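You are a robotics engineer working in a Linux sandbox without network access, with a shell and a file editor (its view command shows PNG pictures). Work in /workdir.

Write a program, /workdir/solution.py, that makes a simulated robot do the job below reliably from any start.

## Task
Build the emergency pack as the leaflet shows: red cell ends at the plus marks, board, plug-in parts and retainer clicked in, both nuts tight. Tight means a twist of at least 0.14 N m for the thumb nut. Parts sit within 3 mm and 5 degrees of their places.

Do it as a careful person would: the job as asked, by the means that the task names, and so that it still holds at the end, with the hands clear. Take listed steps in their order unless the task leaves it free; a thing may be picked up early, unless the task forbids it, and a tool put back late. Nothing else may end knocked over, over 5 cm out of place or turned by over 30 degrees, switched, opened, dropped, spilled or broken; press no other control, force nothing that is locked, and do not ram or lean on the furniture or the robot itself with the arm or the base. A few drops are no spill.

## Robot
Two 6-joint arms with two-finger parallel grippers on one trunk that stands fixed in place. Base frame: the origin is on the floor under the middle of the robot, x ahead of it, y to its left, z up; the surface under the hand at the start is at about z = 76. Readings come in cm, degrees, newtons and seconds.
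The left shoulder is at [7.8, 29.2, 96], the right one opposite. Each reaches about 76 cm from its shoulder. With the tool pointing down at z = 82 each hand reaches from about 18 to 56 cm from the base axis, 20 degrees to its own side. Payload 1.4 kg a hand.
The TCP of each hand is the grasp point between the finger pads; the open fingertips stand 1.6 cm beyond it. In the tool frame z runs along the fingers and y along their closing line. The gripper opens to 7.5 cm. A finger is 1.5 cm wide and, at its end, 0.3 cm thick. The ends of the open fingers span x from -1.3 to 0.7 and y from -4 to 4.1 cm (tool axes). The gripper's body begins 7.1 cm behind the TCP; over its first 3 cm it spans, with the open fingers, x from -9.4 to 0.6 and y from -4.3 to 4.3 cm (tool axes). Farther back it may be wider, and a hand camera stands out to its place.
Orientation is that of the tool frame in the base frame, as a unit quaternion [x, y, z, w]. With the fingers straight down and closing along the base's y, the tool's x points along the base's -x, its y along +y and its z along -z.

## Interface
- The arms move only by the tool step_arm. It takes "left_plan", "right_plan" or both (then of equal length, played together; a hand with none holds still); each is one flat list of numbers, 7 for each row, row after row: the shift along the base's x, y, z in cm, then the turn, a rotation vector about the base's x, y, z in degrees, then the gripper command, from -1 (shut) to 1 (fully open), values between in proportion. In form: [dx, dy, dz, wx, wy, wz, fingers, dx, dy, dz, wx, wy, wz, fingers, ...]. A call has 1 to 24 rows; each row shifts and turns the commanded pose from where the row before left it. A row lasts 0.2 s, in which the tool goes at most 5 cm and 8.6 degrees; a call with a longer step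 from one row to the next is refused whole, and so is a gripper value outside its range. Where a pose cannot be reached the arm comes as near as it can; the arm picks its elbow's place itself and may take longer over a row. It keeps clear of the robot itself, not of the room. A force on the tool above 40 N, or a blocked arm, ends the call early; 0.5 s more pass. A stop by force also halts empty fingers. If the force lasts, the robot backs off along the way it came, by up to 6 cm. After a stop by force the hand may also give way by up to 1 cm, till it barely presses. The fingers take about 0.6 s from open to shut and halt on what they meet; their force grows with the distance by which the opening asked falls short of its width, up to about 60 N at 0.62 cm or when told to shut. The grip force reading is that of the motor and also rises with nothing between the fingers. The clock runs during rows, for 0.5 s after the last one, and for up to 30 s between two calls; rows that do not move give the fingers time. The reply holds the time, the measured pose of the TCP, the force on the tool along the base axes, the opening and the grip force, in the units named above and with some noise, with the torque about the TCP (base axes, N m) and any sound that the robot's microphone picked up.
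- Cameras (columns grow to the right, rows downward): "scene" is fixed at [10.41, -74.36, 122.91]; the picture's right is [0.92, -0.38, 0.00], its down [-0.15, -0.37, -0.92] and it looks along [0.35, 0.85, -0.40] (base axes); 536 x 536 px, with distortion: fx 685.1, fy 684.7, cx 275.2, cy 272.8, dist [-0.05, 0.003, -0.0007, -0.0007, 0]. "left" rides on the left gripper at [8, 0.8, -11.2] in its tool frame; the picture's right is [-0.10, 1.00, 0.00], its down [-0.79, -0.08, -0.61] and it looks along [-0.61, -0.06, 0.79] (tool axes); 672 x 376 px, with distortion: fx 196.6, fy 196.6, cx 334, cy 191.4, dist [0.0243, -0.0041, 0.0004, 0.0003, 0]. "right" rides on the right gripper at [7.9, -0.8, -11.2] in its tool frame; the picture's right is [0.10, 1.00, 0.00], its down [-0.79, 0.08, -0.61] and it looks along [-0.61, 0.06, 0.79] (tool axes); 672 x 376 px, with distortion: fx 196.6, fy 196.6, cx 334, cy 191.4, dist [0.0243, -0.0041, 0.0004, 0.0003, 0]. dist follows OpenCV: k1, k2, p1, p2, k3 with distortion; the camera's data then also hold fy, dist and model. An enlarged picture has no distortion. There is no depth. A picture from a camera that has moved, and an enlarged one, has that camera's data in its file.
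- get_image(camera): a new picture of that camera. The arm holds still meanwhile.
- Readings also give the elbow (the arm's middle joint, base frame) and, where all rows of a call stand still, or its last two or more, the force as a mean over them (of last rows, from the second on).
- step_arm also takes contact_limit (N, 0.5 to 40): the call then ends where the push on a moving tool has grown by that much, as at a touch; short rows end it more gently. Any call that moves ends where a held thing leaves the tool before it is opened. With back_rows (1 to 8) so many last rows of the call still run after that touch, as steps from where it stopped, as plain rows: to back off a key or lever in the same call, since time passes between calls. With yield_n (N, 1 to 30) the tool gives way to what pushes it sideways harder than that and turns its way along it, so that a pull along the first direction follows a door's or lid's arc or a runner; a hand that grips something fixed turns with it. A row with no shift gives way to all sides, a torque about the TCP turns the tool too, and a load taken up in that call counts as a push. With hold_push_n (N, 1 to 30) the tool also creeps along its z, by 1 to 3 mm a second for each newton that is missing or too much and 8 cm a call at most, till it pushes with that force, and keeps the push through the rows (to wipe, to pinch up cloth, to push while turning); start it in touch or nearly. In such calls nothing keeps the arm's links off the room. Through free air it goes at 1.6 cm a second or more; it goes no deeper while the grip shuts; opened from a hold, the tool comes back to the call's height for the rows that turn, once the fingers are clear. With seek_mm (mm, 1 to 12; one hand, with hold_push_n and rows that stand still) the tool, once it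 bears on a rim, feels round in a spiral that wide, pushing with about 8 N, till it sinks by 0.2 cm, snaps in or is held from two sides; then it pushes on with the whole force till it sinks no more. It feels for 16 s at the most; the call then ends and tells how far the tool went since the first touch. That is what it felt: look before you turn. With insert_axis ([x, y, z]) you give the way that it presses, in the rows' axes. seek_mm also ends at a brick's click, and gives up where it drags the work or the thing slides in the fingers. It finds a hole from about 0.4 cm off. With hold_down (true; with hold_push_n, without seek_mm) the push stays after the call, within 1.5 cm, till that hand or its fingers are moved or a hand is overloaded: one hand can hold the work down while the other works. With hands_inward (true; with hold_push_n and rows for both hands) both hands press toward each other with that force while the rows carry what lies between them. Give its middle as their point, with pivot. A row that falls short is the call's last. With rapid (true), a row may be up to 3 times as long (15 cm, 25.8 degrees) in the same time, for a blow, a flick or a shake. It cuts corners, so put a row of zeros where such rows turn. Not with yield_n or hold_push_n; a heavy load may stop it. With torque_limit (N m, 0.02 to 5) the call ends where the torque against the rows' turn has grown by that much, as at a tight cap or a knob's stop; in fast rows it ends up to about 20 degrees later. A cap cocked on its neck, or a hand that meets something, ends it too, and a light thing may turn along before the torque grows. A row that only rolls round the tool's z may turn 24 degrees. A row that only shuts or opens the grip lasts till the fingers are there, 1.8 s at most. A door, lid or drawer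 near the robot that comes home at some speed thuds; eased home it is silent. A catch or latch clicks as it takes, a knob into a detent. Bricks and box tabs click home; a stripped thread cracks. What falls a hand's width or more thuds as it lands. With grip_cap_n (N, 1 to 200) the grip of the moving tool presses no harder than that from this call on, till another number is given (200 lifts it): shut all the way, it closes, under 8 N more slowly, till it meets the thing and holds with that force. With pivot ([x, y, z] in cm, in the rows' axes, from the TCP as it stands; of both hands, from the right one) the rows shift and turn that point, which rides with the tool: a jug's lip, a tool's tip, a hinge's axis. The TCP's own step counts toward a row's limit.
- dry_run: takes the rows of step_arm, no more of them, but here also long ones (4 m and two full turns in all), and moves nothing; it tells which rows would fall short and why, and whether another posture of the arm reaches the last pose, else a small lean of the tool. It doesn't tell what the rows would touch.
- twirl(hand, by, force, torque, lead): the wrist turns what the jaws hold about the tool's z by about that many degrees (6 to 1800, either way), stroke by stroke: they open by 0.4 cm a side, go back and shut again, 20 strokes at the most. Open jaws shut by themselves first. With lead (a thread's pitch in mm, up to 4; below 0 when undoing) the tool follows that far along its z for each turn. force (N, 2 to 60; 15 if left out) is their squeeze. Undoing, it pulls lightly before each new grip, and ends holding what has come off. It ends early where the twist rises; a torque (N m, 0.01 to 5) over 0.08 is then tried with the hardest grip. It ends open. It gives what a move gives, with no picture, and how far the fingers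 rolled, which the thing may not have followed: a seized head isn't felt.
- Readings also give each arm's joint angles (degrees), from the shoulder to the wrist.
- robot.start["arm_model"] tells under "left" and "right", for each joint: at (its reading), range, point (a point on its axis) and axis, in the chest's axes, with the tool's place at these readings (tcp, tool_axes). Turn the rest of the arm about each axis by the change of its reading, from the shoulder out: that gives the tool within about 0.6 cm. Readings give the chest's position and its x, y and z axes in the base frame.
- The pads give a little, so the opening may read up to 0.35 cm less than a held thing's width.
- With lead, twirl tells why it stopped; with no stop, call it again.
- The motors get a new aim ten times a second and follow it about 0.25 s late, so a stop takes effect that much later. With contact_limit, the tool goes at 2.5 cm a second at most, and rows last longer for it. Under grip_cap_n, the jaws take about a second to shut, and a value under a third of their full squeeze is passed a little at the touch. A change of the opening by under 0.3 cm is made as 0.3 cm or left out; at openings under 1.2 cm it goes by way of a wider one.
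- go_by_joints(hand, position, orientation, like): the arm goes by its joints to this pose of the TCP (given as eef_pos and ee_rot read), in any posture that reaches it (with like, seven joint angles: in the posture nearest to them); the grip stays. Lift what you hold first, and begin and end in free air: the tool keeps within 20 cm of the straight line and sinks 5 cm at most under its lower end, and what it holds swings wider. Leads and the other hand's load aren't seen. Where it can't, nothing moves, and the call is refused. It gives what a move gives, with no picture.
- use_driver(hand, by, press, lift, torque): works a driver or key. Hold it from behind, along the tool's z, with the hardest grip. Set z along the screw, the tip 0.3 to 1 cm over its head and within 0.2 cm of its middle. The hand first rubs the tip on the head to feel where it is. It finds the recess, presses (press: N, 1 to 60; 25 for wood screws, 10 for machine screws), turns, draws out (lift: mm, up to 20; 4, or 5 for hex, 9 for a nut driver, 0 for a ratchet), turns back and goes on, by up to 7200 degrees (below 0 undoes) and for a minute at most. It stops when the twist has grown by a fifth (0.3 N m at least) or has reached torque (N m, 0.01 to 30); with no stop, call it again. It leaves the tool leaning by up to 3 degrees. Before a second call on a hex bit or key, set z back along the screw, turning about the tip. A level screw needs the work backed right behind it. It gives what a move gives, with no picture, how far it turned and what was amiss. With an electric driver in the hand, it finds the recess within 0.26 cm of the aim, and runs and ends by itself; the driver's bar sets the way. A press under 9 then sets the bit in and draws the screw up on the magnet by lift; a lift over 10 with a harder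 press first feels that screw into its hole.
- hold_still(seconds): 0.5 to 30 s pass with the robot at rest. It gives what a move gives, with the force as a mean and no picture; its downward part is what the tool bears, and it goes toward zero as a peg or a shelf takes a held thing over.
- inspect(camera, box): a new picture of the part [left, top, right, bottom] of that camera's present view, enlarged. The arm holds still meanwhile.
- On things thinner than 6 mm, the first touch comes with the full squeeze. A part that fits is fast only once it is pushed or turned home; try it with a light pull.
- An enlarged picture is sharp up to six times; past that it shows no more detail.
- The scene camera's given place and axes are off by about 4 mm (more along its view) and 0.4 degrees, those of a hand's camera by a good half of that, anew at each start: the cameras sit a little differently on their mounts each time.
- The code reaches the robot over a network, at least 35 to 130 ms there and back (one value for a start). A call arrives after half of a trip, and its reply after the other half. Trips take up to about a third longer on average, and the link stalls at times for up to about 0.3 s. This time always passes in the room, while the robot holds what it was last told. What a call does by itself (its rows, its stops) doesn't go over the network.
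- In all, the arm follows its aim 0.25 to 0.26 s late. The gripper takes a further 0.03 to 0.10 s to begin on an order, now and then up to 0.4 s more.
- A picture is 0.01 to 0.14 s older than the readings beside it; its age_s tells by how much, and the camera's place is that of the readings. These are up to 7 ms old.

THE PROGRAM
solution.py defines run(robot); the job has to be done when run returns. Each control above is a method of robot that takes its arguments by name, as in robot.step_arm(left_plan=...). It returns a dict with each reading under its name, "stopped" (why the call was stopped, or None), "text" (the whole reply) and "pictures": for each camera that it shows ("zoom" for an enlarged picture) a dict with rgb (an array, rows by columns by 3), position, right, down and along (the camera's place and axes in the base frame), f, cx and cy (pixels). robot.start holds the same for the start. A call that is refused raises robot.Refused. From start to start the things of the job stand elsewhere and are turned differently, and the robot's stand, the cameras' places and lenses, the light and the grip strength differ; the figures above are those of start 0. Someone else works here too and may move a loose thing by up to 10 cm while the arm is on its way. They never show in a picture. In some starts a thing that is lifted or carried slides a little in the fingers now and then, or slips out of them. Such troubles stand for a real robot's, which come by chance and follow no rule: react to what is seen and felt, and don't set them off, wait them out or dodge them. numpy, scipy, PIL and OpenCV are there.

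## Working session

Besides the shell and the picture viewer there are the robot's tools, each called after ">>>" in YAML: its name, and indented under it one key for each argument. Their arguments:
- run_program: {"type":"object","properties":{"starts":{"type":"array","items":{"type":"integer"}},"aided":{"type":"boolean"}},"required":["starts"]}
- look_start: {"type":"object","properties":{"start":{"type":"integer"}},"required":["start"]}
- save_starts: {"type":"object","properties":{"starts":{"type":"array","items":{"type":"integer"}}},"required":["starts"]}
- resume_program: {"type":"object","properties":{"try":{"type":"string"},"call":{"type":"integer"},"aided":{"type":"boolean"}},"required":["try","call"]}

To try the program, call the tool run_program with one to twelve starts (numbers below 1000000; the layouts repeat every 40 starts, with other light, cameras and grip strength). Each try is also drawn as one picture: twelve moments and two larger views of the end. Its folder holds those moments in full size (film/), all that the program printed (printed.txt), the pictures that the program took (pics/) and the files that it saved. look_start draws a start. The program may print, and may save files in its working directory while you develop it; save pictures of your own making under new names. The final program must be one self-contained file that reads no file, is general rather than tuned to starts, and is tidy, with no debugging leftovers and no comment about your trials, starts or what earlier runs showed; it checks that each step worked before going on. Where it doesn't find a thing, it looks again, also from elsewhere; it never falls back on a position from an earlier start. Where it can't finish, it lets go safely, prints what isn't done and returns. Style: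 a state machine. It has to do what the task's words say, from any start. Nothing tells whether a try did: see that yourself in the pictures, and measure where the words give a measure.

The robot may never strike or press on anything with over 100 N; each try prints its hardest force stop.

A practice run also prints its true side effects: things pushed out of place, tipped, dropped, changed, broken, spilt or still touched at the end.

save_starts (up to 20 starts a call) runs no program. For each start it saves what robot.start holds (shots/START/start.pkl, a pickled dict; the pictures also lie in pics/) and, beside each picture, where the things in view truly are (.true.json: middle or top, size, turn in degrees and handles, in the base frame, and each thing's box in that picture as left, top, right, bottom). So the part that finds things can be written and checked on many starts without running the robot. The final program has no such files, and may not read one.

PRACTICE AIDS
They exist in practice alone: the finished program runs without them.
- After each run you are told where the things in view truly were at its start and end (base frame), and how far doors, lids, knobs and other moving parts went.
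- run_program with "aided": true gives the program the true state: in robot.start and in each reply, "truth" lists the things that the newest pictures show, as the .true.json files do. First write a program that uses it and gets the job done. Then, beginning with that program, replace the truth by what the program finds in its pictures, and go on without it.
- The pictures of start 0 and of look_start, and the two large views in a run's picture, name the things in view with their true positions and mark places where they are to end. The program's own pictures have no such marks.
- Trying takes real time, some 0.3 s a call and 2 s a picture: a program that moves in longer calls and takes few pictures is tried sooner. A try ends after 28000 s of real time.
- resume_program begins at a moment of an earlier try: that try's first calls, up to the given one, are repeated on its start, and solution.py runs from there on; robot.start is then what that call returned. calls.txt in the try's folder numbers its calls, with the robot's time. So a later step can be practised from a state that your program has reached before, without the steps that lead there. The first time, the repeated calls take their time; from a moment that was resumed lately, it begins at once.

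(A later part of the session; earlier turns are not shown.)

```bash
cd /workdir && wc -l src/*.py && cat src/a_geometry.py src/b_shapes.py
```

```text
   171 src/a_geometry.py
   143 src/b_shapes.py
   130 src/c_models.py
   260 src/d_vision.py
   191 src/e_arm.py
   187 src/f_parts.py
   227 src/g_planning.py
   115 src/h_calibration.py
   284 src/i_colours.py
   159 src/j_bench.py
   193 src/k_robot.py
   113 src/l_handling.py
    63 src/m_job.py
  2236 total
import contextlib
import copy
import enum
import functools
import itertools
import math

import cv2
import numpy as np
from scipy.spatial import cKDTree
from scipy.spatial.transform import Rotation

# ---------------------------------------------------------------- geometry
# Lengths are in cm and angles in degrees. A pose is a 4 x 4 matrix.

TABLE_Z = 76.0
X, Y, Z = np.eye(3)


def unit(v):
    v = np.asarray(v, float)
    return v / max(np.linalg.norm(v), 1e-12)


def grid(*axes):
    return np.stack(np.meshgrid(*axes, indexing="ij"), -1).reshape(-1, len(axes)).astype(float)


def rot(vector):
    """Rotation matrix of a rotation vector."""
    return cv2.Rodrigues(np.radians(np.asarray(vector, float)))[0]


def rotvec(matrix):
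    return np.degrees(Rotation.from_matrix(matrix[:3, :3]).as_rotvec())


def rx(a):
    c, s = math.cos(math.radians(a)), math.sin(math.radians(a))
    return np.array([[1, 0, 0], [0, c, -s], [0, s, c]])


def ry(a):
    c, s = math.cos(math.radians(a)), math.sin(math.radians(a))
    return np.array([[c, 0, s], [0, 1, 0], [-s, 0, c]])


def rz(a):
    c, s = math.cos(math.radians(a)), math.sin(math.radians(a))
    return np.array([[c, -s, 0], [s, c, 0], [0, 0, 1]])


def pose(position=(0, 0, 0), rotation=None):
    T = np.eye(4)
    T[:3, 3] = position
    if rotation is not None:
        T[:3, :3] = rotation
    return T


def inv(T):
    return pose(-T[:3, :3].T @ T[:3, 3], T[:3, :3].T)


def apply(T, points):
    return np.asarray(points, float) @ T[:3, :3].T + T[:3, 3]


def shifted(T, by):
    return pose(T[:3, 3] + by, T[:3, :3])


def gap(A, B):
    """Shift and turn, in the outer axes, that take pose A to pose B."""
    return B[:3, 3] - A[:3, 3], rotvec(B[:3, :3] @ A[:3, :3].T)


def alike(A, B, shift, turn):
    return bool((np.linalg.norm(gap(A, B), axis=1) < [shift, turn]).all())


def wrap(angle):
    return (angle + 180.0) % 360.0 - 180.0


def heading(v):
    return math.degrees(math.atan2(v[1], v[0]))


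def angle_between(a, b):
    return math.degrees(math.acos(np.clip(unit(a) @ unit(b), -1, 1)))


def tool_down(yaw=0.0, lean=0.0):
    """Tool axes with the camera behind the heading `yaw`; `lean` swings the fingers ahead."""
    return rz(yaw) @ ry(180.0 - lean)


# -------------------------------------------------------------- kinematics

SIDE = {"left": -1.0, "right": 1.0}
JOINT_LOW = np.array([-148.0, -88.0, 20.0, -88.0, 2.0, -118.0])
JOINT_HIGH = np.array([173.0, 118.0, 175.0, 88.0, 178.0, 118.0])
SHOULDER_OUT, UPPER_ARM, WRIST_LINK = 2.0, 26.4, 7.4
FOREARM = np.array([-6.0, 0.0, 24.5])
WRIST_TO_TCP = np.array([4.45, 0.0, 16.6])


def arm_base(side):
    return np.array([6.0, -30.0 * SIDE[side], 96.0])


def arm_frames(side, q):
    """Places and axes of the six joints, and the pose of the tool."""
    s = SIDE[side]
    R1 = rz(s * q[0])
    R2, R3, R4 = (R1 @ ry(sum(q[1:k])) for k in (2, 3, 4))
    R5 = R4 @ rx(s * (q[4] - 90.0))
    R6 = R5 @ rz(s * q[5])
    p1 = arm_base(side)
    p2 = p1 + R1[:, 0] * SHOULDER_OUT
    p3 = p2 + R2[:, 2] * UPPER_ARM
    p4 = p3 + R3 @ FOREARM
    p5 = p4 + R4[:, 2] * WRIST_LINK
    points = np.array([p1, p2, p3, p4, p5, p5])
    axes = np.array([s * Z, R1[:, 1], R1[:, 1], R1[:, 1], s * R4[:, 0], s * R5[:, 2]])
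    return points, axes, pose(p5 + R6 @ WRIST_TO_TCP, R6)


def forward(side, q):
    return arm_frames(side, q)[2]


def inverse(side, T):
    """Joint angles (elbow up) for one tool pose or an array of them; NaN beyond the arm's length."""
    s, R = SIDE[side], T[..., :3, :3]
    wrist = T[..., :3, 3] - R @ WRIST_TO_TCP - arm_base(side)
    radius, azimuth = np.hypot(wrist[..., 0], wrist[..., 1]), np.arctan2(wrist[..., 1], wrist[..., 0])
    c, n = np.cos(azimuth)[..., None], np.sin(azimuth)[..., None]
    ahead, aside = c * R[..., 0, :] + n * R[..., 1, :], c * R[..., 1, :] - n * R[..., 0, :]
    swing = -np.arcsin(np.clip(aside[..., 2], -1, 1))
    pitch = np.arctan2(ahead[..., 2], R[..., 2, 2]) % (2 * math.pi)
    roll = np.arctan2(aside[..., 0], aside[..., 1])
    out = radius - SHOULDER_OUT - WRIST_LINK * np.sin(pitch)
    up = wrist[..., 2] - WRIST_LINK * np.cos(pitch)
    fore = np.linalg.norm(FOREARM)
    cosine = (out * out + up * up - UPPER_ARM ** 2 - fore ** 2) / (2 * UPPER_ARM * fore)
    bend = np.arccos(np.where(np.abs(cosine) <= 1, cosine, np.nan))
    q2 = np.arctan2(out, up) - np.arctan2(fore * np.sin(bend), UPPER_ARM + fore * np.cos(bend))
    q3 = bend - math.atan2(FOREARM[0], FOREARM[2])
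    return np.degrees(np.stack([s * azimuth, q2, q3, pitch - q2 - q3, math.pi / 2 + s * swing, s * roll], -1))


def joint_room(side, T):
    """Degrees left to the nearest joint limit at a tool pose; negative where out of reach."""
    q = inverse(side, T)
    return np.nan_to_num(np.minimum(q - JOINT_LOW, JOINT_HIGH - q).min(-1), nan=-99.0)


def gravity_torques(side, q):
    """Rough torques (N m) that the arm's own weight puts on its joints."""
    p, axes, T = arm_frames(side, q)
    centres = np.array([(p[1] + p[2]) / 2, (p[2] + p[3]) / 2, (p[3] + p[4]) / 2, apply(T, [-3, 0, -11])])
    weights = np.array([9.8, 7.8, 3.9, 6.9]) * (np.array([1, 2, 3, 5]) >= np.arange(6)[:, None])
    lever = (weights[:, :, None] * (centres - p[:, None])).sum(1) / 100
    return lever[:, 0] * axes[:, 1] - lever[:, 1] * axes[:, 0]


def camera_mount(side):
    """The drawn pose of a hand's camera (x right, y down, z ahead) in its tool frame."""
    return pose([7.95, -0.77 * SIDE[side], -11.22], rz(-5.6 * SIDE[side]) @ ry(-37.7) @ rz(90))


# ------------------------------------------------------------------ shapes

def rectangle(x0, x1, y0, y1, z):
    return np.array([[x0, y0, z], [x1, y0, z], [x1, y1, z], [x0, y1, z]], float)


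def circle(x, y, radius, z, count=20):
    a = np.arange(count) * 2 * math.pi / count
    return np.column_stack([x + radius * np.cos(a), y + radius * np.sin(a), np.full(count, z)])


class Shape:
    """A thing as convex solids, which hide what lies behind them, and the edges a camera sees."""

    def __init__(self):
        self.edges = []      # start, end, the normals of both faces, and whether it is rounded
        self.solids = []     # corners and bounding planes
        self.round_from = math.inf       # above this height a spin about z makes no difference to it
        self._arrays = None

    def prism(self, bottom, top, rounded=False, edges=True, foot=True, head=True):
        bottom, top = np.asarray(bottom, float), np.asarray(top, float)
        corners = np.vstack([bottom, top])
        middle = corners.mean(0)

        def plane(a, b, c):
            n = unit(np.cross(b - a, c - a))
            n = n if n @ (a - middle) > 0 else -n
            return np.append(n, n @ a)

        count = len(bottom)
        low, high = plane(*bottom[:3]), plane(*top[:3])
        sides = [plane(bottom[i], bottom[(i + 1) % count], top[i]) for i in range(count)]
        self.solids.append((corners, np.array([low, high] + sides)))
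        for i in range(count if edges else 0):
            j = (i + 1) % count
            self.edges.append((bottom[i], top[i], sides[i][:3], sides[i - 1][:3], rounded))
            if foot:
                self.edges.append((bottom[i], bottom[j], sides[i][:3], low[:3], False))
            if head:
                self.edges.append((top[i], top[j], sides[i][:3], high[:3], False))
        return self

    def box(self, x0, x1, y0, y1, z0, z1, **options):
        return self.prism(rectangle(x0, x1, y0, y1, z0), rectangle(x0, x1, y0, y1, z1), **options)

    def block(self, x, y, half_x, half_y, z0, z1, **options):
        return self.box(x - half_x, x + half_x, y - half_y, y + half_y, z0, z1, **options)

    def cylinder(self, x, y, radius, z0, z1, **options):
        return self.prism(circle(x, y, radius, z0), circle(x, y, radius, z1), True, **options)

    def outline(self, corners, normal=Z):
        """A mark drawn on a face."""
        corners = np.asarray(corners, float)
        for a, b in zip(corners, np.roll(corners, -1, 0)):
            self.edges.append((a, b, normal, normal, False))
        return self

    def frame(self, x, y, half_x, half_y, wall, z0, z1, floor, bevel=0.1, drop=0.15):
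        """Four walls round an opening whose mouth has these half sizes and narrows by a bevel."""
        def ring(grow, z):
            return rectangle(x - half_x - grow, x + half_x + grow, y - half_y - grow, y + half_y + grow, z)

        foot, rim, mouth = ring(wall, z0), ring(wall, z1), ring(0, z1)
        throat, base = ring(-bevel, z1 - drop), ring(-bevel, floor)
        outward = np.array([-Y, X, Y, -X])
        for i, n in enumerate(outward):
            j, slope = (i + 1) % 4, unit(bevel * Z - drop * n)
            self.edges += [(foot[i], foot[j], n, n, False), (rim[i], rim[j], n, Z, False),
                           (foot[i], rim[i], n, outward[i - 1], False),
                           (mouth[i], mouth[j], slope, Z, False), (throat[i], throat[j], slope, -n, False),
                           (base[i], base[j], -n, -n, False)]
            section = [[foot[k], rim[k], mouth[k], throat[k], [*base[k][:2], z0]] for k in (i, j)]
            along = unit(rim[j] - rim[i])
            section = [p + np.outer((rim[k] - p) @ along, along) for k, p in zip((i, j), np.array(section))]
            self.prism(*section, edges=False)
        return self

    def add(self, other, T=np.eye(4), edges=True):
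        R, t = T[:3, :3], T[:3, 3]
        if edges:
            self.edges += [(R @ a + t, R @ b + t, R @ m, R @ n, r) for a, b, m, n, r in other.edges]
        for corners, planes in other.solids:
            normals = planes[:, :3] @ R.T
            self.solids.append((apply(T, corners), np.column_stack([normals, planes[:, 3] + normals @ t])))
        self._arrays = None
        return self

    def arrays(self):
        if self._arrays is None:
            columns = [np.array(column) for column in zip(*self.edges)]
            planes = np.vstack([p for _, p in self.solids]).astype(np.float32)
            firsts = np.cumsum([0] + [len(p) for _, p in self.solids[:-1]])
            self._arrays = columns, planes, firsts
        return self._arrays

    def corners(self):
        return np.vstack([c for c, _ in self.solids])

    def hides(self, points, eye, margin=-0.015):
        """Which points are out of sight from `eye`; `margin` swells the solids."""
        _, planes, firsts = self.arrays()
        height = points.astype(np.float32) @ planes[:, :3].T - (planes[:, 3] + np.float32(margin))
        rate = (eye - points).astype(np.float32) @ planes[:, :3].T
        rate[np.abs(rate) < 1e-6] = 1e-6
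        cross = -height / rate
        enter = np.maximum.reduceat(np.where(rate < 0, cross, 0), firsts, axis=1)
        leave = np.minimum.reduceat(np.where(rate > 0, cross, 1), firsts, axis=1)
        return (enter < leave).any(1)

    def depth_inside(self, points):
        """How deep each point lies in the shape; outside it, minus about its distance."""
        _, planes, firsts = self.arrays()
        height = points @ planes[:, :3].T - planes[:, 3]
        return -np.maximum.reduceat(height, firsts, axis=1).min(1)

    def samples(self, eye, spacing):
        """Edge numbers and fractions of the points along the edges in sight from `eye`."""
        (a, b, m, n, rounded), _, _ = self.arrays()
        toward = eye - (a + b) / 2
        front_m, front_n = (m * toward).sum(1) > 0, (n * toward).sum(1) > 0
        usable = np.where(rounded, front_m != front_n, front_m | front_n)
        wanted = np.linalg.norm(b - a, axis=1) / spacing
        counts = np.diff(np.round(np.cumsum(wanted * usable)), prepend=0).astype(int)
        index = np.repeat(np.arange(len(a)), counts)
        fraction = (np.arange(len(index)) - np.repeat(np.cumsum(counts) - counts, counts) + 0.5) / counts[index]
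        return index, fraction

    def points(self, index, fraction):
        """Those points, and the directions of their edges."""
        a, b = (column[index] for column in self.arrays()[0][:2])
        along = b - a
        return a + along * fraction[:, None], along / np.linalg.norm(along, axis=1)[:, None]

    def ranks(self, index, eye):
        """How much contrast to expect of these edges: outlines, then painted marks, then creases."""
        a, _, m, n, _ = (column[index] for column in self.arrays()[0])
        outline = ((m * (eye - a)).sum(1) > 0) != ((n * (eye - a)).sum(1) > 0)
        bend = 1 - (m * n).sum(1)
        return np.where(outline, 2.0, np.where(bend < 1e-6, 1.0, bend))
```

```bash
cd /workdir && cat src/c_models.py src/d_vision.py
```

```text
# ------------------------------------------------------------------ models
# The case's origin is the middle of its underside; its +x end takes the board.

POST_X, STUD_TOP, POST_TOP = 12.7, 4.95, 3.6
CELL_BAY_X, CELL_PITCH, CELL_RADIUS = -7.5, 2.8, 0.715
BOARD_X, BOARD_Z = 4.4, 0.6
CELL_XS = [CELL_BAY_X + k * CELL_PITCH for k in (-1, 0, 1)]

# Plug-in parts: place along the board, half sizes of the plug.
PLUGS = {"selector": (-3.6, 0.4, 0.5), "fuse": (-5.8, 0.3, 1.15), "mains": (6.0, 0.35, 0.95),
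         "lamp": (4.0, 0.35, 0.7), "button": (2.0, 0.3, 0.3)}


def add_clips(shape, x, floor, saddle):
    for y in (-1.75, 1.75):
        shape.block(x, y, 0.75, 0.254, floor, saddle)
        section = [(0.75, floor), (1.06, floor), (1.06, saddle + 0.9), (0.907, saddle + 0.9), (0.75, saddle + 0.68)]
        for k in (-1, 1):
            shape.prism(*[[[x + k * u, v, z] for u, z in section] for v in (y - 0.254, y + 0.254)])


def add_plug(shape, x, half_x, half_y, length):
    tip = rectangle(x - half_x + 0.08, x + half_x - 0.08, 0.08 - half_y, half_y - 0.08, 0)
    shape.prism(tip, rectangle(x - half_x, x + half_x, -half_y, half_y, 0.12))
    return shape.block(x, 0, half_x, half_y, 0.12, length, foot=False)


def case_shape():
    shape = Shape().frame(0, 0, 13.79, 2.69, 0.21, 0, 1.3, 0.2, 0.095, 0.11)
    shape.box(-14, 14, -2.9, 2.9, 0, 0.2, edges=False)
    for k in (-1, 1):
        x = k * POST_X
        shape.cylinder(x, 0, 0.55, 0.2, POST_TOP).cylinder(x, 0, 0.25, POST_TOP, STUD_TOP - 0.15, head=False)
        shape.prism(circle(x, 0, 0.25, STUD_TOP - 0.15), circle(x, 0, 0.15, STUD_TOP), True, foot=False)
        section = [(7.04, 0.2), (7.35, 0.2), (7.35, 1.19), (7.2, 1.19), (7.04, 0.99)]
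        shape.prism(*[[[BOARD_X + k * u, y, z] for u, z in section] for y in (-2.6, 2.6)])
        shape.box(BOARD_X - 7.04, BOARD_X + 7.04, *sorted((k * 1.9, k * 2.6)), 0.2, BOARD_Z)
        shape.frame(CELL_BAY_X + k * CELL_PITCH / 2, 0, 0.31, 0.71, 0.116, 0.2, 0.8, 0.2, 0.095, 0.11)
    for x in CELL_XS:
        add_clips(shape, x, 0.2, 0.4)
        arm = np.array([[0.14, 0.14, 0], [0.59, 0.14, 0], [0.59, -0.14, 0]])
        shape.outline(np.vstack([arm @ rz(90 * k) for k in range(4)]) + [x, 0.82, 0.2])
    return shape


def board_shape():
    shape = Shape().block(0, 0, 7, 2.5, 0, 0.2).block(-0.8, 0, 1.09, 1.09, 0.2, 2.08)
    shape.block(-0.8, 0, 0.6, 1.11, 0.2, 2.1)
    for x, half_x, half_y in PLUGS.values():
        shape.frame(x, 0, half_x + 0.12, half_y + 0.12, 0.11, 0.2, 1.0, 0.2)
        shape.outline(rectangle(x - 0.86, x + 0.86, -half_y - 0.72, half_y + 0.72, 0.2))
    for x, y in ((-3.8, 1.8), (2.0, 1.8), (2.0, -1.8)):
        shape.cylinder(x, y, 0.4, 0.2, 0.88)
    return shape


def plug_shape(name):
    _, half_x, half_y = PLUGS[name]
    shape = add_plug(Shape(), 0, half_x, half_y, 0.7)
    if name != "button":
        return shape.block(0, 0, half_x + 0.2, half_y + 0.2, 0.7, 2.0)
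    shape.cylinder(0, 0, 0.55, 0.7, 3.25).round_from = 0.69
    return shape.prism(circle(0, 0, 0.55, 3.25), circle(0, 0, 0.4, 3.4), True, foot=False)


def retainer_shape():
    shape = Shape().block(0, 0, 3.6, 0.9, 1.68, 1.95).block(0, 0, 1.8, 0.52, 1.95, 2.9)
    for k in (-1, 1):
        add_plug(shape, k * CELL_PITCH / 2, 0.2, 0.6, 1.68)
    return shape


def cover_shape():
    shape = Shape().block(0, 0, 14, 2.9, 0, 2.6)
    for x, radius in ((-POST_X, 0.32), (POST_X, 0.32), (6.4, 0.67)):
        shape.outline(circle(x, 0, radius, 2.6))
    return shape.outline(rectangle(-10.5, 4.45, 0.67, 2.3, 2.6))


def nut_shape():
    shape = Shape().cylinder(0, 0, 0.7, 0, 0.36, edges=False).cylinder(0, 0, 1.08, 0.36, 1.3)
    shape.round_from = 0.0
    return shape.outline(circle(0, 0, 0.26, 1.3, 12))


def cell_shape():
    """A cell lies along its y, with the red end and its nub at +y."""
    along_z = Shape().cylinder(0, 0, CELL_RADIUS, -2.5, 1.19).cylinder(0, 0, CELL_RADIUS, 1.19, 2.38)
    along_z.cylinder(0, 0, 0.25, 2.38, 2.52, edges=False)
    return Shape().add(along_z, pose(rotation=rx(-90)))


def rest_shape():
    shape = Shape().block(0, 0, 6.5, 3.2, 0, 0.4)
    for x in (-4, 0, 4):
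        add_clips(shape, x, 0.4, 0.8)
    return shape


def block_shape():
    shape = Shape().block(0, 0, 10, 7, 0, 0.6)
    for x, name in zip(range(-8, 9, 4), ("fuse", "selector", "button", "lamp", "mains")):
        shape.frame(x, 3.5, PLUGS[name][1] + 0.05, PLUGS[name][2] + 0.05, 0.25, 0.6, 1.2, 0.6, 0.01, 0.1)
    for k in (-1, 1):
        shape.frame(k * CELL_PITCH / 2, -3.5, 0.25, 0.65, 0.25, 0.6, 1.2, 0.6, 0.01, 0.1)
    return shape


# Sections of a finger in the tool frame: z, back x, front x, inner and outer y beyond half the opening.
FINGER = np.array([[1.6, -0.45, 0.62, 0.0, 0.28], [0.3, -1.62, 0.62, 0.0, 0.52],
                   [-1.16, -3.0, 0.63, 0.1, 0.76], [-4.5, -6.3, 0.63, 0.16, 2.16]])


def fingers_shape(opening):
    shape = Shape()
    for k in (-1, 1):
        sections = [rectangle(back, front, *sorted((k * (opening / 2 + inner), k * (opening / 2 + outer))), z)
                    for z, back, front, inner, outer in FINGER]
        for i in range(3):
            shape.prism(sections[i], sections[i + 1], foot=i == 0, head=False)
    shape.edges = [edge[:4] + (True,) for edge in shape.edges]
    return shape


GRIPPER_BODY = Shape().box(-9.4, 0.6, -4.3, 4.3, -14, -7.1).box(-7.5, 0.6, -5.9, 5.9, -7.1, -4.5)
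SHAPES = {"case": case_shape(), "board": board_shape(), "retainer": retainer_shape(), "cover": cover_shape(),
          "nut": nut_shape(), "cell": cell_shape(), "rest": rest_shape(), "block": block_shape(),
          **{name: plug_shape(name) for name in PLUGS}}


# ------------------------------------------------------------------ vision

def fill(image, pixels, value):
    """Fill the outline of some pixels."""
    corners = np.round(np.clip(pixels, -30000, 30000) * 16).astype(np.int32)
    cv2.fillConvexPoly(image, cv2.convexHull(corners), float(value), cv2.LINE_8, 4)


class View:
    """A picture without distortion, with the pose of its camera (x right, y down, z ahead)."""

    def __init__(self, picture, camera):
        self.rgb = picture["rgb"]
        self.f, self.centre = float(picture["f"]), np.array([picture["cx"], picture["cy"]], float) - 0.5
        self.size = np.array(self.rgb.shape[1::-1])
        self.camera = camera
        self.smooth = cv2.GaussianBlur(self.rgb.astype(np.float32), (0, 0), 0.8)
        self.screens = []        # shapes in front of the scene: (shape, pose in the camera's frame, margin)
        self.own_screens = 0     # how many of them belong to the hand
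        self.posture = None      # the arm's side, joint readings and play
        self.table = None        # the table's colour as this camera shows it

    def pixels(self, points):
        """Pixels of points given in the camera's frame."""
        return points[..., :2] / np.maximum(points[..., 2:], 0.1) * self.f + self.centre

    def project(self, points):
        return self.pixels(apply(inv(self.camera), points))

    def ray(self, pixels):
        flat = (np.asarray(pixels, float) - self.centre) / self.f
        return np.concatenate([flat, np.ones_like(flat[..., :1])], -1) @ self.camera[:3, :3].T

    def on_plane(self, pixels, z):
        ray, eye = self.ray(pixels), self.camera[:3, 3]
        return eye + ray * ((z - eye[2]) / np.minimum(ray[..., 2:], -1e-3))

    def within(self, pixels, border=3):
        return ((pixels > border) & (pixels < self.size - 1 - border)).all(-1)

    def screened(self, points):
        """Which points, in the camera's frame, lie behind the fingers or what they hold."""
        hidden = np.zeros(len(points), bool)
        for shape, T, margin in self.screens:
            back = inv(T)
            hidden |= shape.hides(apply(back, points), back[:3, 3], margin)
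        return hidden

    def clear(self):
        """A mask of the pixels that the hand leaves free."""
        mask = np.ones(self.rgb.shape[:2], np.uint8)
        for shape, T, _ in self.screens[:self.own_screens]:
            for corners, _ in shape.solids:
                fill(mask, self.pixels(apply(T, corners)), 0)
        return cv2.erode(mask, np.ones((5, 5), np.uint8))

    def scale(self, point):
        """Pixels to the centimetre at a point."""
        return self.f / max(apply(inv(self.camera), point)[2], 1.0)

    @functools.lru_cache(maxsize=3)
    def tints(self):
        """Lightness, warmth (red against blue) and greenness, as logarithms of the ratios to the table's."""
        red, green, blue = np.log((self.smooth + 8) / np.float32(self.table + 8)).transpose(2, 0, 1)
        return (red + green + blue) / 3, red - blue, green - (red + blue) / 2

    def colours(self, pixels):
        pixels = np.asarray(pixels, np.float32)
        grid = pixels.reshape(-1, pixels.shape[-2], 2) if pixels.ndim > 2 else pixels.reshape(-1, 1, 2)
        found = cv2.remap(self.smooth, grid, None, cv2.INTER_LINEAR, borderMode=cv2.BORDER_REPLICATE)
        return found.reshape(pixels.shape[:-1] + (3,))

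    @functools.lru_cache(maxsize=3)
    def slopes(self, slack):
        """For eight directions, how much of an edge lies within about `slack` pixels (0 to 1)."""
        level = self.smooth.mean(2) + 25.0
        gx, gy = (cv2.Sobel(self.smooth, cv2.CV_32F, *d, ksize=3) / 8 for d in ((1, 0), (0, 1)))
        xx, xy, yy = (gx * gx).mean(2), (gx * gy).mean(2), (gy * gy).mean(2)
        strength = np.sqrt(xx + yy) / level
        strength = strength ** 2 / (strength ** 2 + EDGE_CONTRAST ** 2)
        direction = 0.5 * np.arctan2(2 * xy, xx - yy)
        disc = cv2.getStructuringElement(cv2.MORPH_ELLIPSE, (slack // 2 * 2 + 1,) * 2)
        along = [np.float32(strength * np.cos(direction - k * math.pi / 8) ** 8) for k in range(8)]
        return np.array([cv2.GaussianBlur(cv2.dilate(values, disc), (0, 0), 0.5 * slack) for values in along])


EDGE_CONTRAST = 0.015
EDGE_BLUR = 3.5
SIZE_DOUBT = 0.02


def visible_edges(shape, T, view, spacing=6.0, most=900):
    """Points on the edges of a shape at pose T that the view shows, about `spacing` pixels apart."""
    M = inv(view.camera) @ T
    eye = inv(M)[:3, 3]
    distance = np.linalg.norm(shape.corners() - eye, axis=1)
    index, fraction = shape.samples(eye, spacing * 0.5 * (distance.min() + distance.mean()) / view.f)
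    points = shape.points(index, fraction)[0]
    seen = apply(M, points)
    keep = np.flatnonzero((seen[:, 2] > 1) & view.within(view.pixels(seen)))
    keep = keep[::1 + len(keep) // (2 * most)]
    keep = keep[~shape.hides(points[keep], eye)]
    keep = keep[~view.screened(seen[keep])]
    return index[keep], fraction[keep]


def distinct(pixels, normals, ranks, spacing):
    """Which edge points have no stronger edge running so close that the two blur into one."""
    first, second = cKDTree(pixels).query_pairs(0.6 * spacing + EDGE_BLUR, output_type="ndarray").T
    apart = pixels[second] - pixels[first]
    across = np.abs((apart * normals[first]).sum(1))
    merged = (np.abs((normals[first] * normals[second]).sum(1)) > 0.9) & (across < EDGE_BLUR)
    merged &= np.linalg.norm(apart, axis=1) ** 2 - across ** 2 < (0.6 * spacing) ** 2
    keep = np.ones(len(pixels), bool)
    keep[first[merged & (ranks[first] < ranks[second] - 0.1)]] = False
    keep[second[merged & (ranks[second] < ranks[first] - 0.1)]] = False
    return keep


def edge_points(shape, T, view, spacing=6.0, most=900):
    """The distinct edge points of a shape, with their pixels and normals in the view."""
    index, fraction = visible_edges(shape, T, view, spacing, most)
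    points, directions = shape.points(index, fraction)
    pixels, normals = edge_pixels(points, directions, T, view)
    keep = distinct(pixels, normals, shape.ranks(index, apply(inv(T), view.camera[:3, 3])), spacing)
    return points[keep], pixels[keep], normals[keep]


def edge_pixels(points, directions, T, view):
    """Pixels of edge points, and the normals of their edges in the picture."""
    M = inv(view.camera) @ T
    pixels = view.pixels(apply(M, points))
    along = view.pixels(apply(M, points + 0.01 * directions)) - pixels
    along /= np.linalg.norm(along, axis=1)[:, None] + 1e-9
    return pixels, np.column_stack([-along[:, 1], along[:, 0]])


def edge_candidates(view, pixels, normals, reach):
    """Offsets along the normals at which the picture has an edge, and their weights."""
    steps = np.arange(-reach - 2, reach + 3, dtype=float)
    tangents = np.column_stack([normals[:, 1], -normals[:, 0]])
    line = pixels[:, None] + steps[None, :, None] * normals[:, None]
    rows = [view.colours(line + k * tangents[:, None]) for k in (-1.5, 0, 1.5)]
    profile = sum(rows) / 3
    across = np.sqrt(((profile[:, 2:] - profile[:, :-2]) ** 2).mean(2)) / 2
    lengthwise = np.sqrt(((rows[2] - rows[0])[:, 1:-1] ** 2).mean(2)) / 3
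    before, here, after = across[:, :-2], across[:, 1:-1], across[:, 2:]
    peak = (here >= before) & (here > after) & (lengthwise[:, 1:-1] < 0.6 * here)
    offsets = steps[2:-2] + 0.5 * (before - after) / np.minimum(before - 2 * here + after, -1e-6) * peak
    strength = here / (profile[:, 2:-2].mean(2) + 25.0)
    return offsets, peak * strength ** 2 / (strength ** 2 + EDGE_CONTRAST ** 2)


def nudge(T, step):
    """A pose moved by a shift and a turn in its own axes."""
    return T @ pose(step[:3], rot(step[3:]))


class Fit:
    """A pose found in pictures, the share of the edges that agree, and its information matrix."""

    def __init__(self, T, support=0.0, information=None, count=0):
        self.pose, self.support, self.information, self.count = T, support, information, count


def fit_edges(shape, T, views, spread, reaches=(8, 4, 3), prior=None):
    """Refine a pose till the shape's edges lie on those of the views.

    `spread` tells how far, along and about its own axes, it may lie from `prior`. The shape may swell a little.
    """
    prior = T if prior is None else prior
    stiffness = np.eye(7) / SIZE_DOUBT ** 2
    stiffness[:6, :6] = np.diag(1.0 / np.square(spread)) if np.ndim(spread) == 1 else np.linalg.inv(spread)
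    result, swell = Fit(T, information=stiffness[:6, :6]), 0.0
    low, high = shape.corners().min(0), shape.corners().max(0)
    for reach in reaches:
        found = []
        for view in views:
            points, pixels, normals = edge_points(shape, T, view)
            if len(points) >= 6:
                found.append((view, points, pixels, normals) + edge_candidates(view, pixels, normals, reach))
        if not found:
            return result
        for width in (0.6 * reach, 0.45 * reach, 0.33 * reach, 0.25 * reach):
            width = max(width, 0.8)
            off = inv(prior) @ T
            H, g = stiffness.copy(), -stiffness @ np.concatenate([off[:3, 3], rotvec(off), [swell]])
            agree = []
            for view, points, pixels, normals, offsets, weights in found:
                M, outward = inv(view.camera) @ T, (2 * points - low - high) / (high - low).max()
                seen = apply(M, points + swell * outward)
                errors = offsets - ((view.pixels(seen) - pixels) * normals).sum(1)[:, None]
                merit = weights / (1 + (errors / width) ** 2) ** 2
                best = np.arange(len(points)), merit.argmax(1)
                error, weight = errors[best], merit[best]
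                pull = np.column_stack([normals, -(normals * seen[:, :2]).sum(1) / seen[:, 2]])
                pull = (pull * view.f / seen[:, 2:]) @ M[:3, :3]
                J = np.column_stack([pull, np.radians(np.cross(points, pull)), (pull * outward).sum(1)])
                J[points[:, 2] >= shape.round_from, 5] = 0
                weight = weight * min(0.5, 60.0 / len(points))
                H += J.T @ (J * weight[:, None])
                g += J.T @ (weight * error)
                agree.append(weights[best] * np.exp(-0.5 * (error / 1.5) ** 2))
            step = np.linalg.solve(H, g)
            T, swell = nudge(T, step[:6]), swell + step[6]
        agree = np.concatenate(agree)
        result = Fit(T, float(agree.mean()), H[:6, :6] - np.outer(H[6, :6], H[6, :6]) / H[6, 6], len(agree))
        result.swell = swell
    return result


def search_edges(shape, poses, view, reach, slack=3.0, keep=3, axes=(X, Y)):
    """The best of the given poses, with their scores; each is tried with shifts of up to `reach` along two axes."""
    maps = view.slopes(round(slack))
    ranked = []
    for T in poses:
        points, pixels, normals = edge_points(shape, T, view, 8.0, 200)
        if len(points) < 6:
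            continue
        bins = np.round(np.arctan2(normals[:, 1], normals[:, 0]) * 8 / math.pi).astype(int) % 8
        placed = apply(T, points)
        first, second = (view.project(placed + 0.1 * axis) * 10 - pixels * 10 for axis in axes)
        step = max(0.9 * slack / np.median(np.maximum(np.hypot(*first.T), np.hypot(*second.T))), reach / 30)
        line = np.arange(-math.ceil(reach / step), math.ceil(reach / step) + 1) * step
        shifts = grid(line, line)
        shifts = shifts[np.hypot(*shifts.T) <= reach + step / 2]
        at = pixels + shifts[:, :1, None] * first + shifts[:, 1:, None] * second
        u, v = (np.clip(at[..., k] + 0.5, 0, view.size[k] - 1).astype(np.int32) for k in (0, 1))
        scores = maps[bins, v, u].mean(1)
        best = scores.argmax()
        ranked.append((float(scores[best]), shifted(T, shifts[best] @ np.array(axes))))
    ranked.sort(key=lambda item: -item[0])
    return ranked[:keep]


def across_sight(view, point):
    """Two axes square to the line of sight to a point."""
    sight = unit(point - view.camera[:3, 3])
    first = unit(np.cross(view.camera[:3, 1], sight))
    return first, np.cross(sight, first)


def find_shape(shape, T, view, spread, reach):
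    """The best fit of a shape to a picture, within about `reach` of pose T."""
    axes = across_sight(view, apply(T, shape.corners().mean(0)))
    slack = max(3.0, reach * view.scale(T[:3, 3]) / 12)
    starts = [T] + [start for _, start in search_edges(shape, [T], view, reach, slack, 1, axes)]
    fits = [fit_edges(shape, start, [view], spread, (int(3 * slack), int(2 * slack), 4, 3), T) for start in starts]
    return max(fits, key=lambda fit: fit.support)


def spread_about(T, centre, shifts, turns, axes=np.eye(3)):
    """Covariance, in the own axes of pose T, of shifts along given axes and turns about them at `centre`."""
    R = T[:3, :3]
    J = np.zeros((6, 6))
    J[:3, :3] = J[3:, 3:] = R.T @ axes
    J[:3, 3:] = R.T @ np.radians(np.cross(axes.T, T[:3, 3] - centre)).T
    return J @ np.diag(np.square(np.append(shifts * np.ones(3), turns * np.ones(3)))) @ J.T
```

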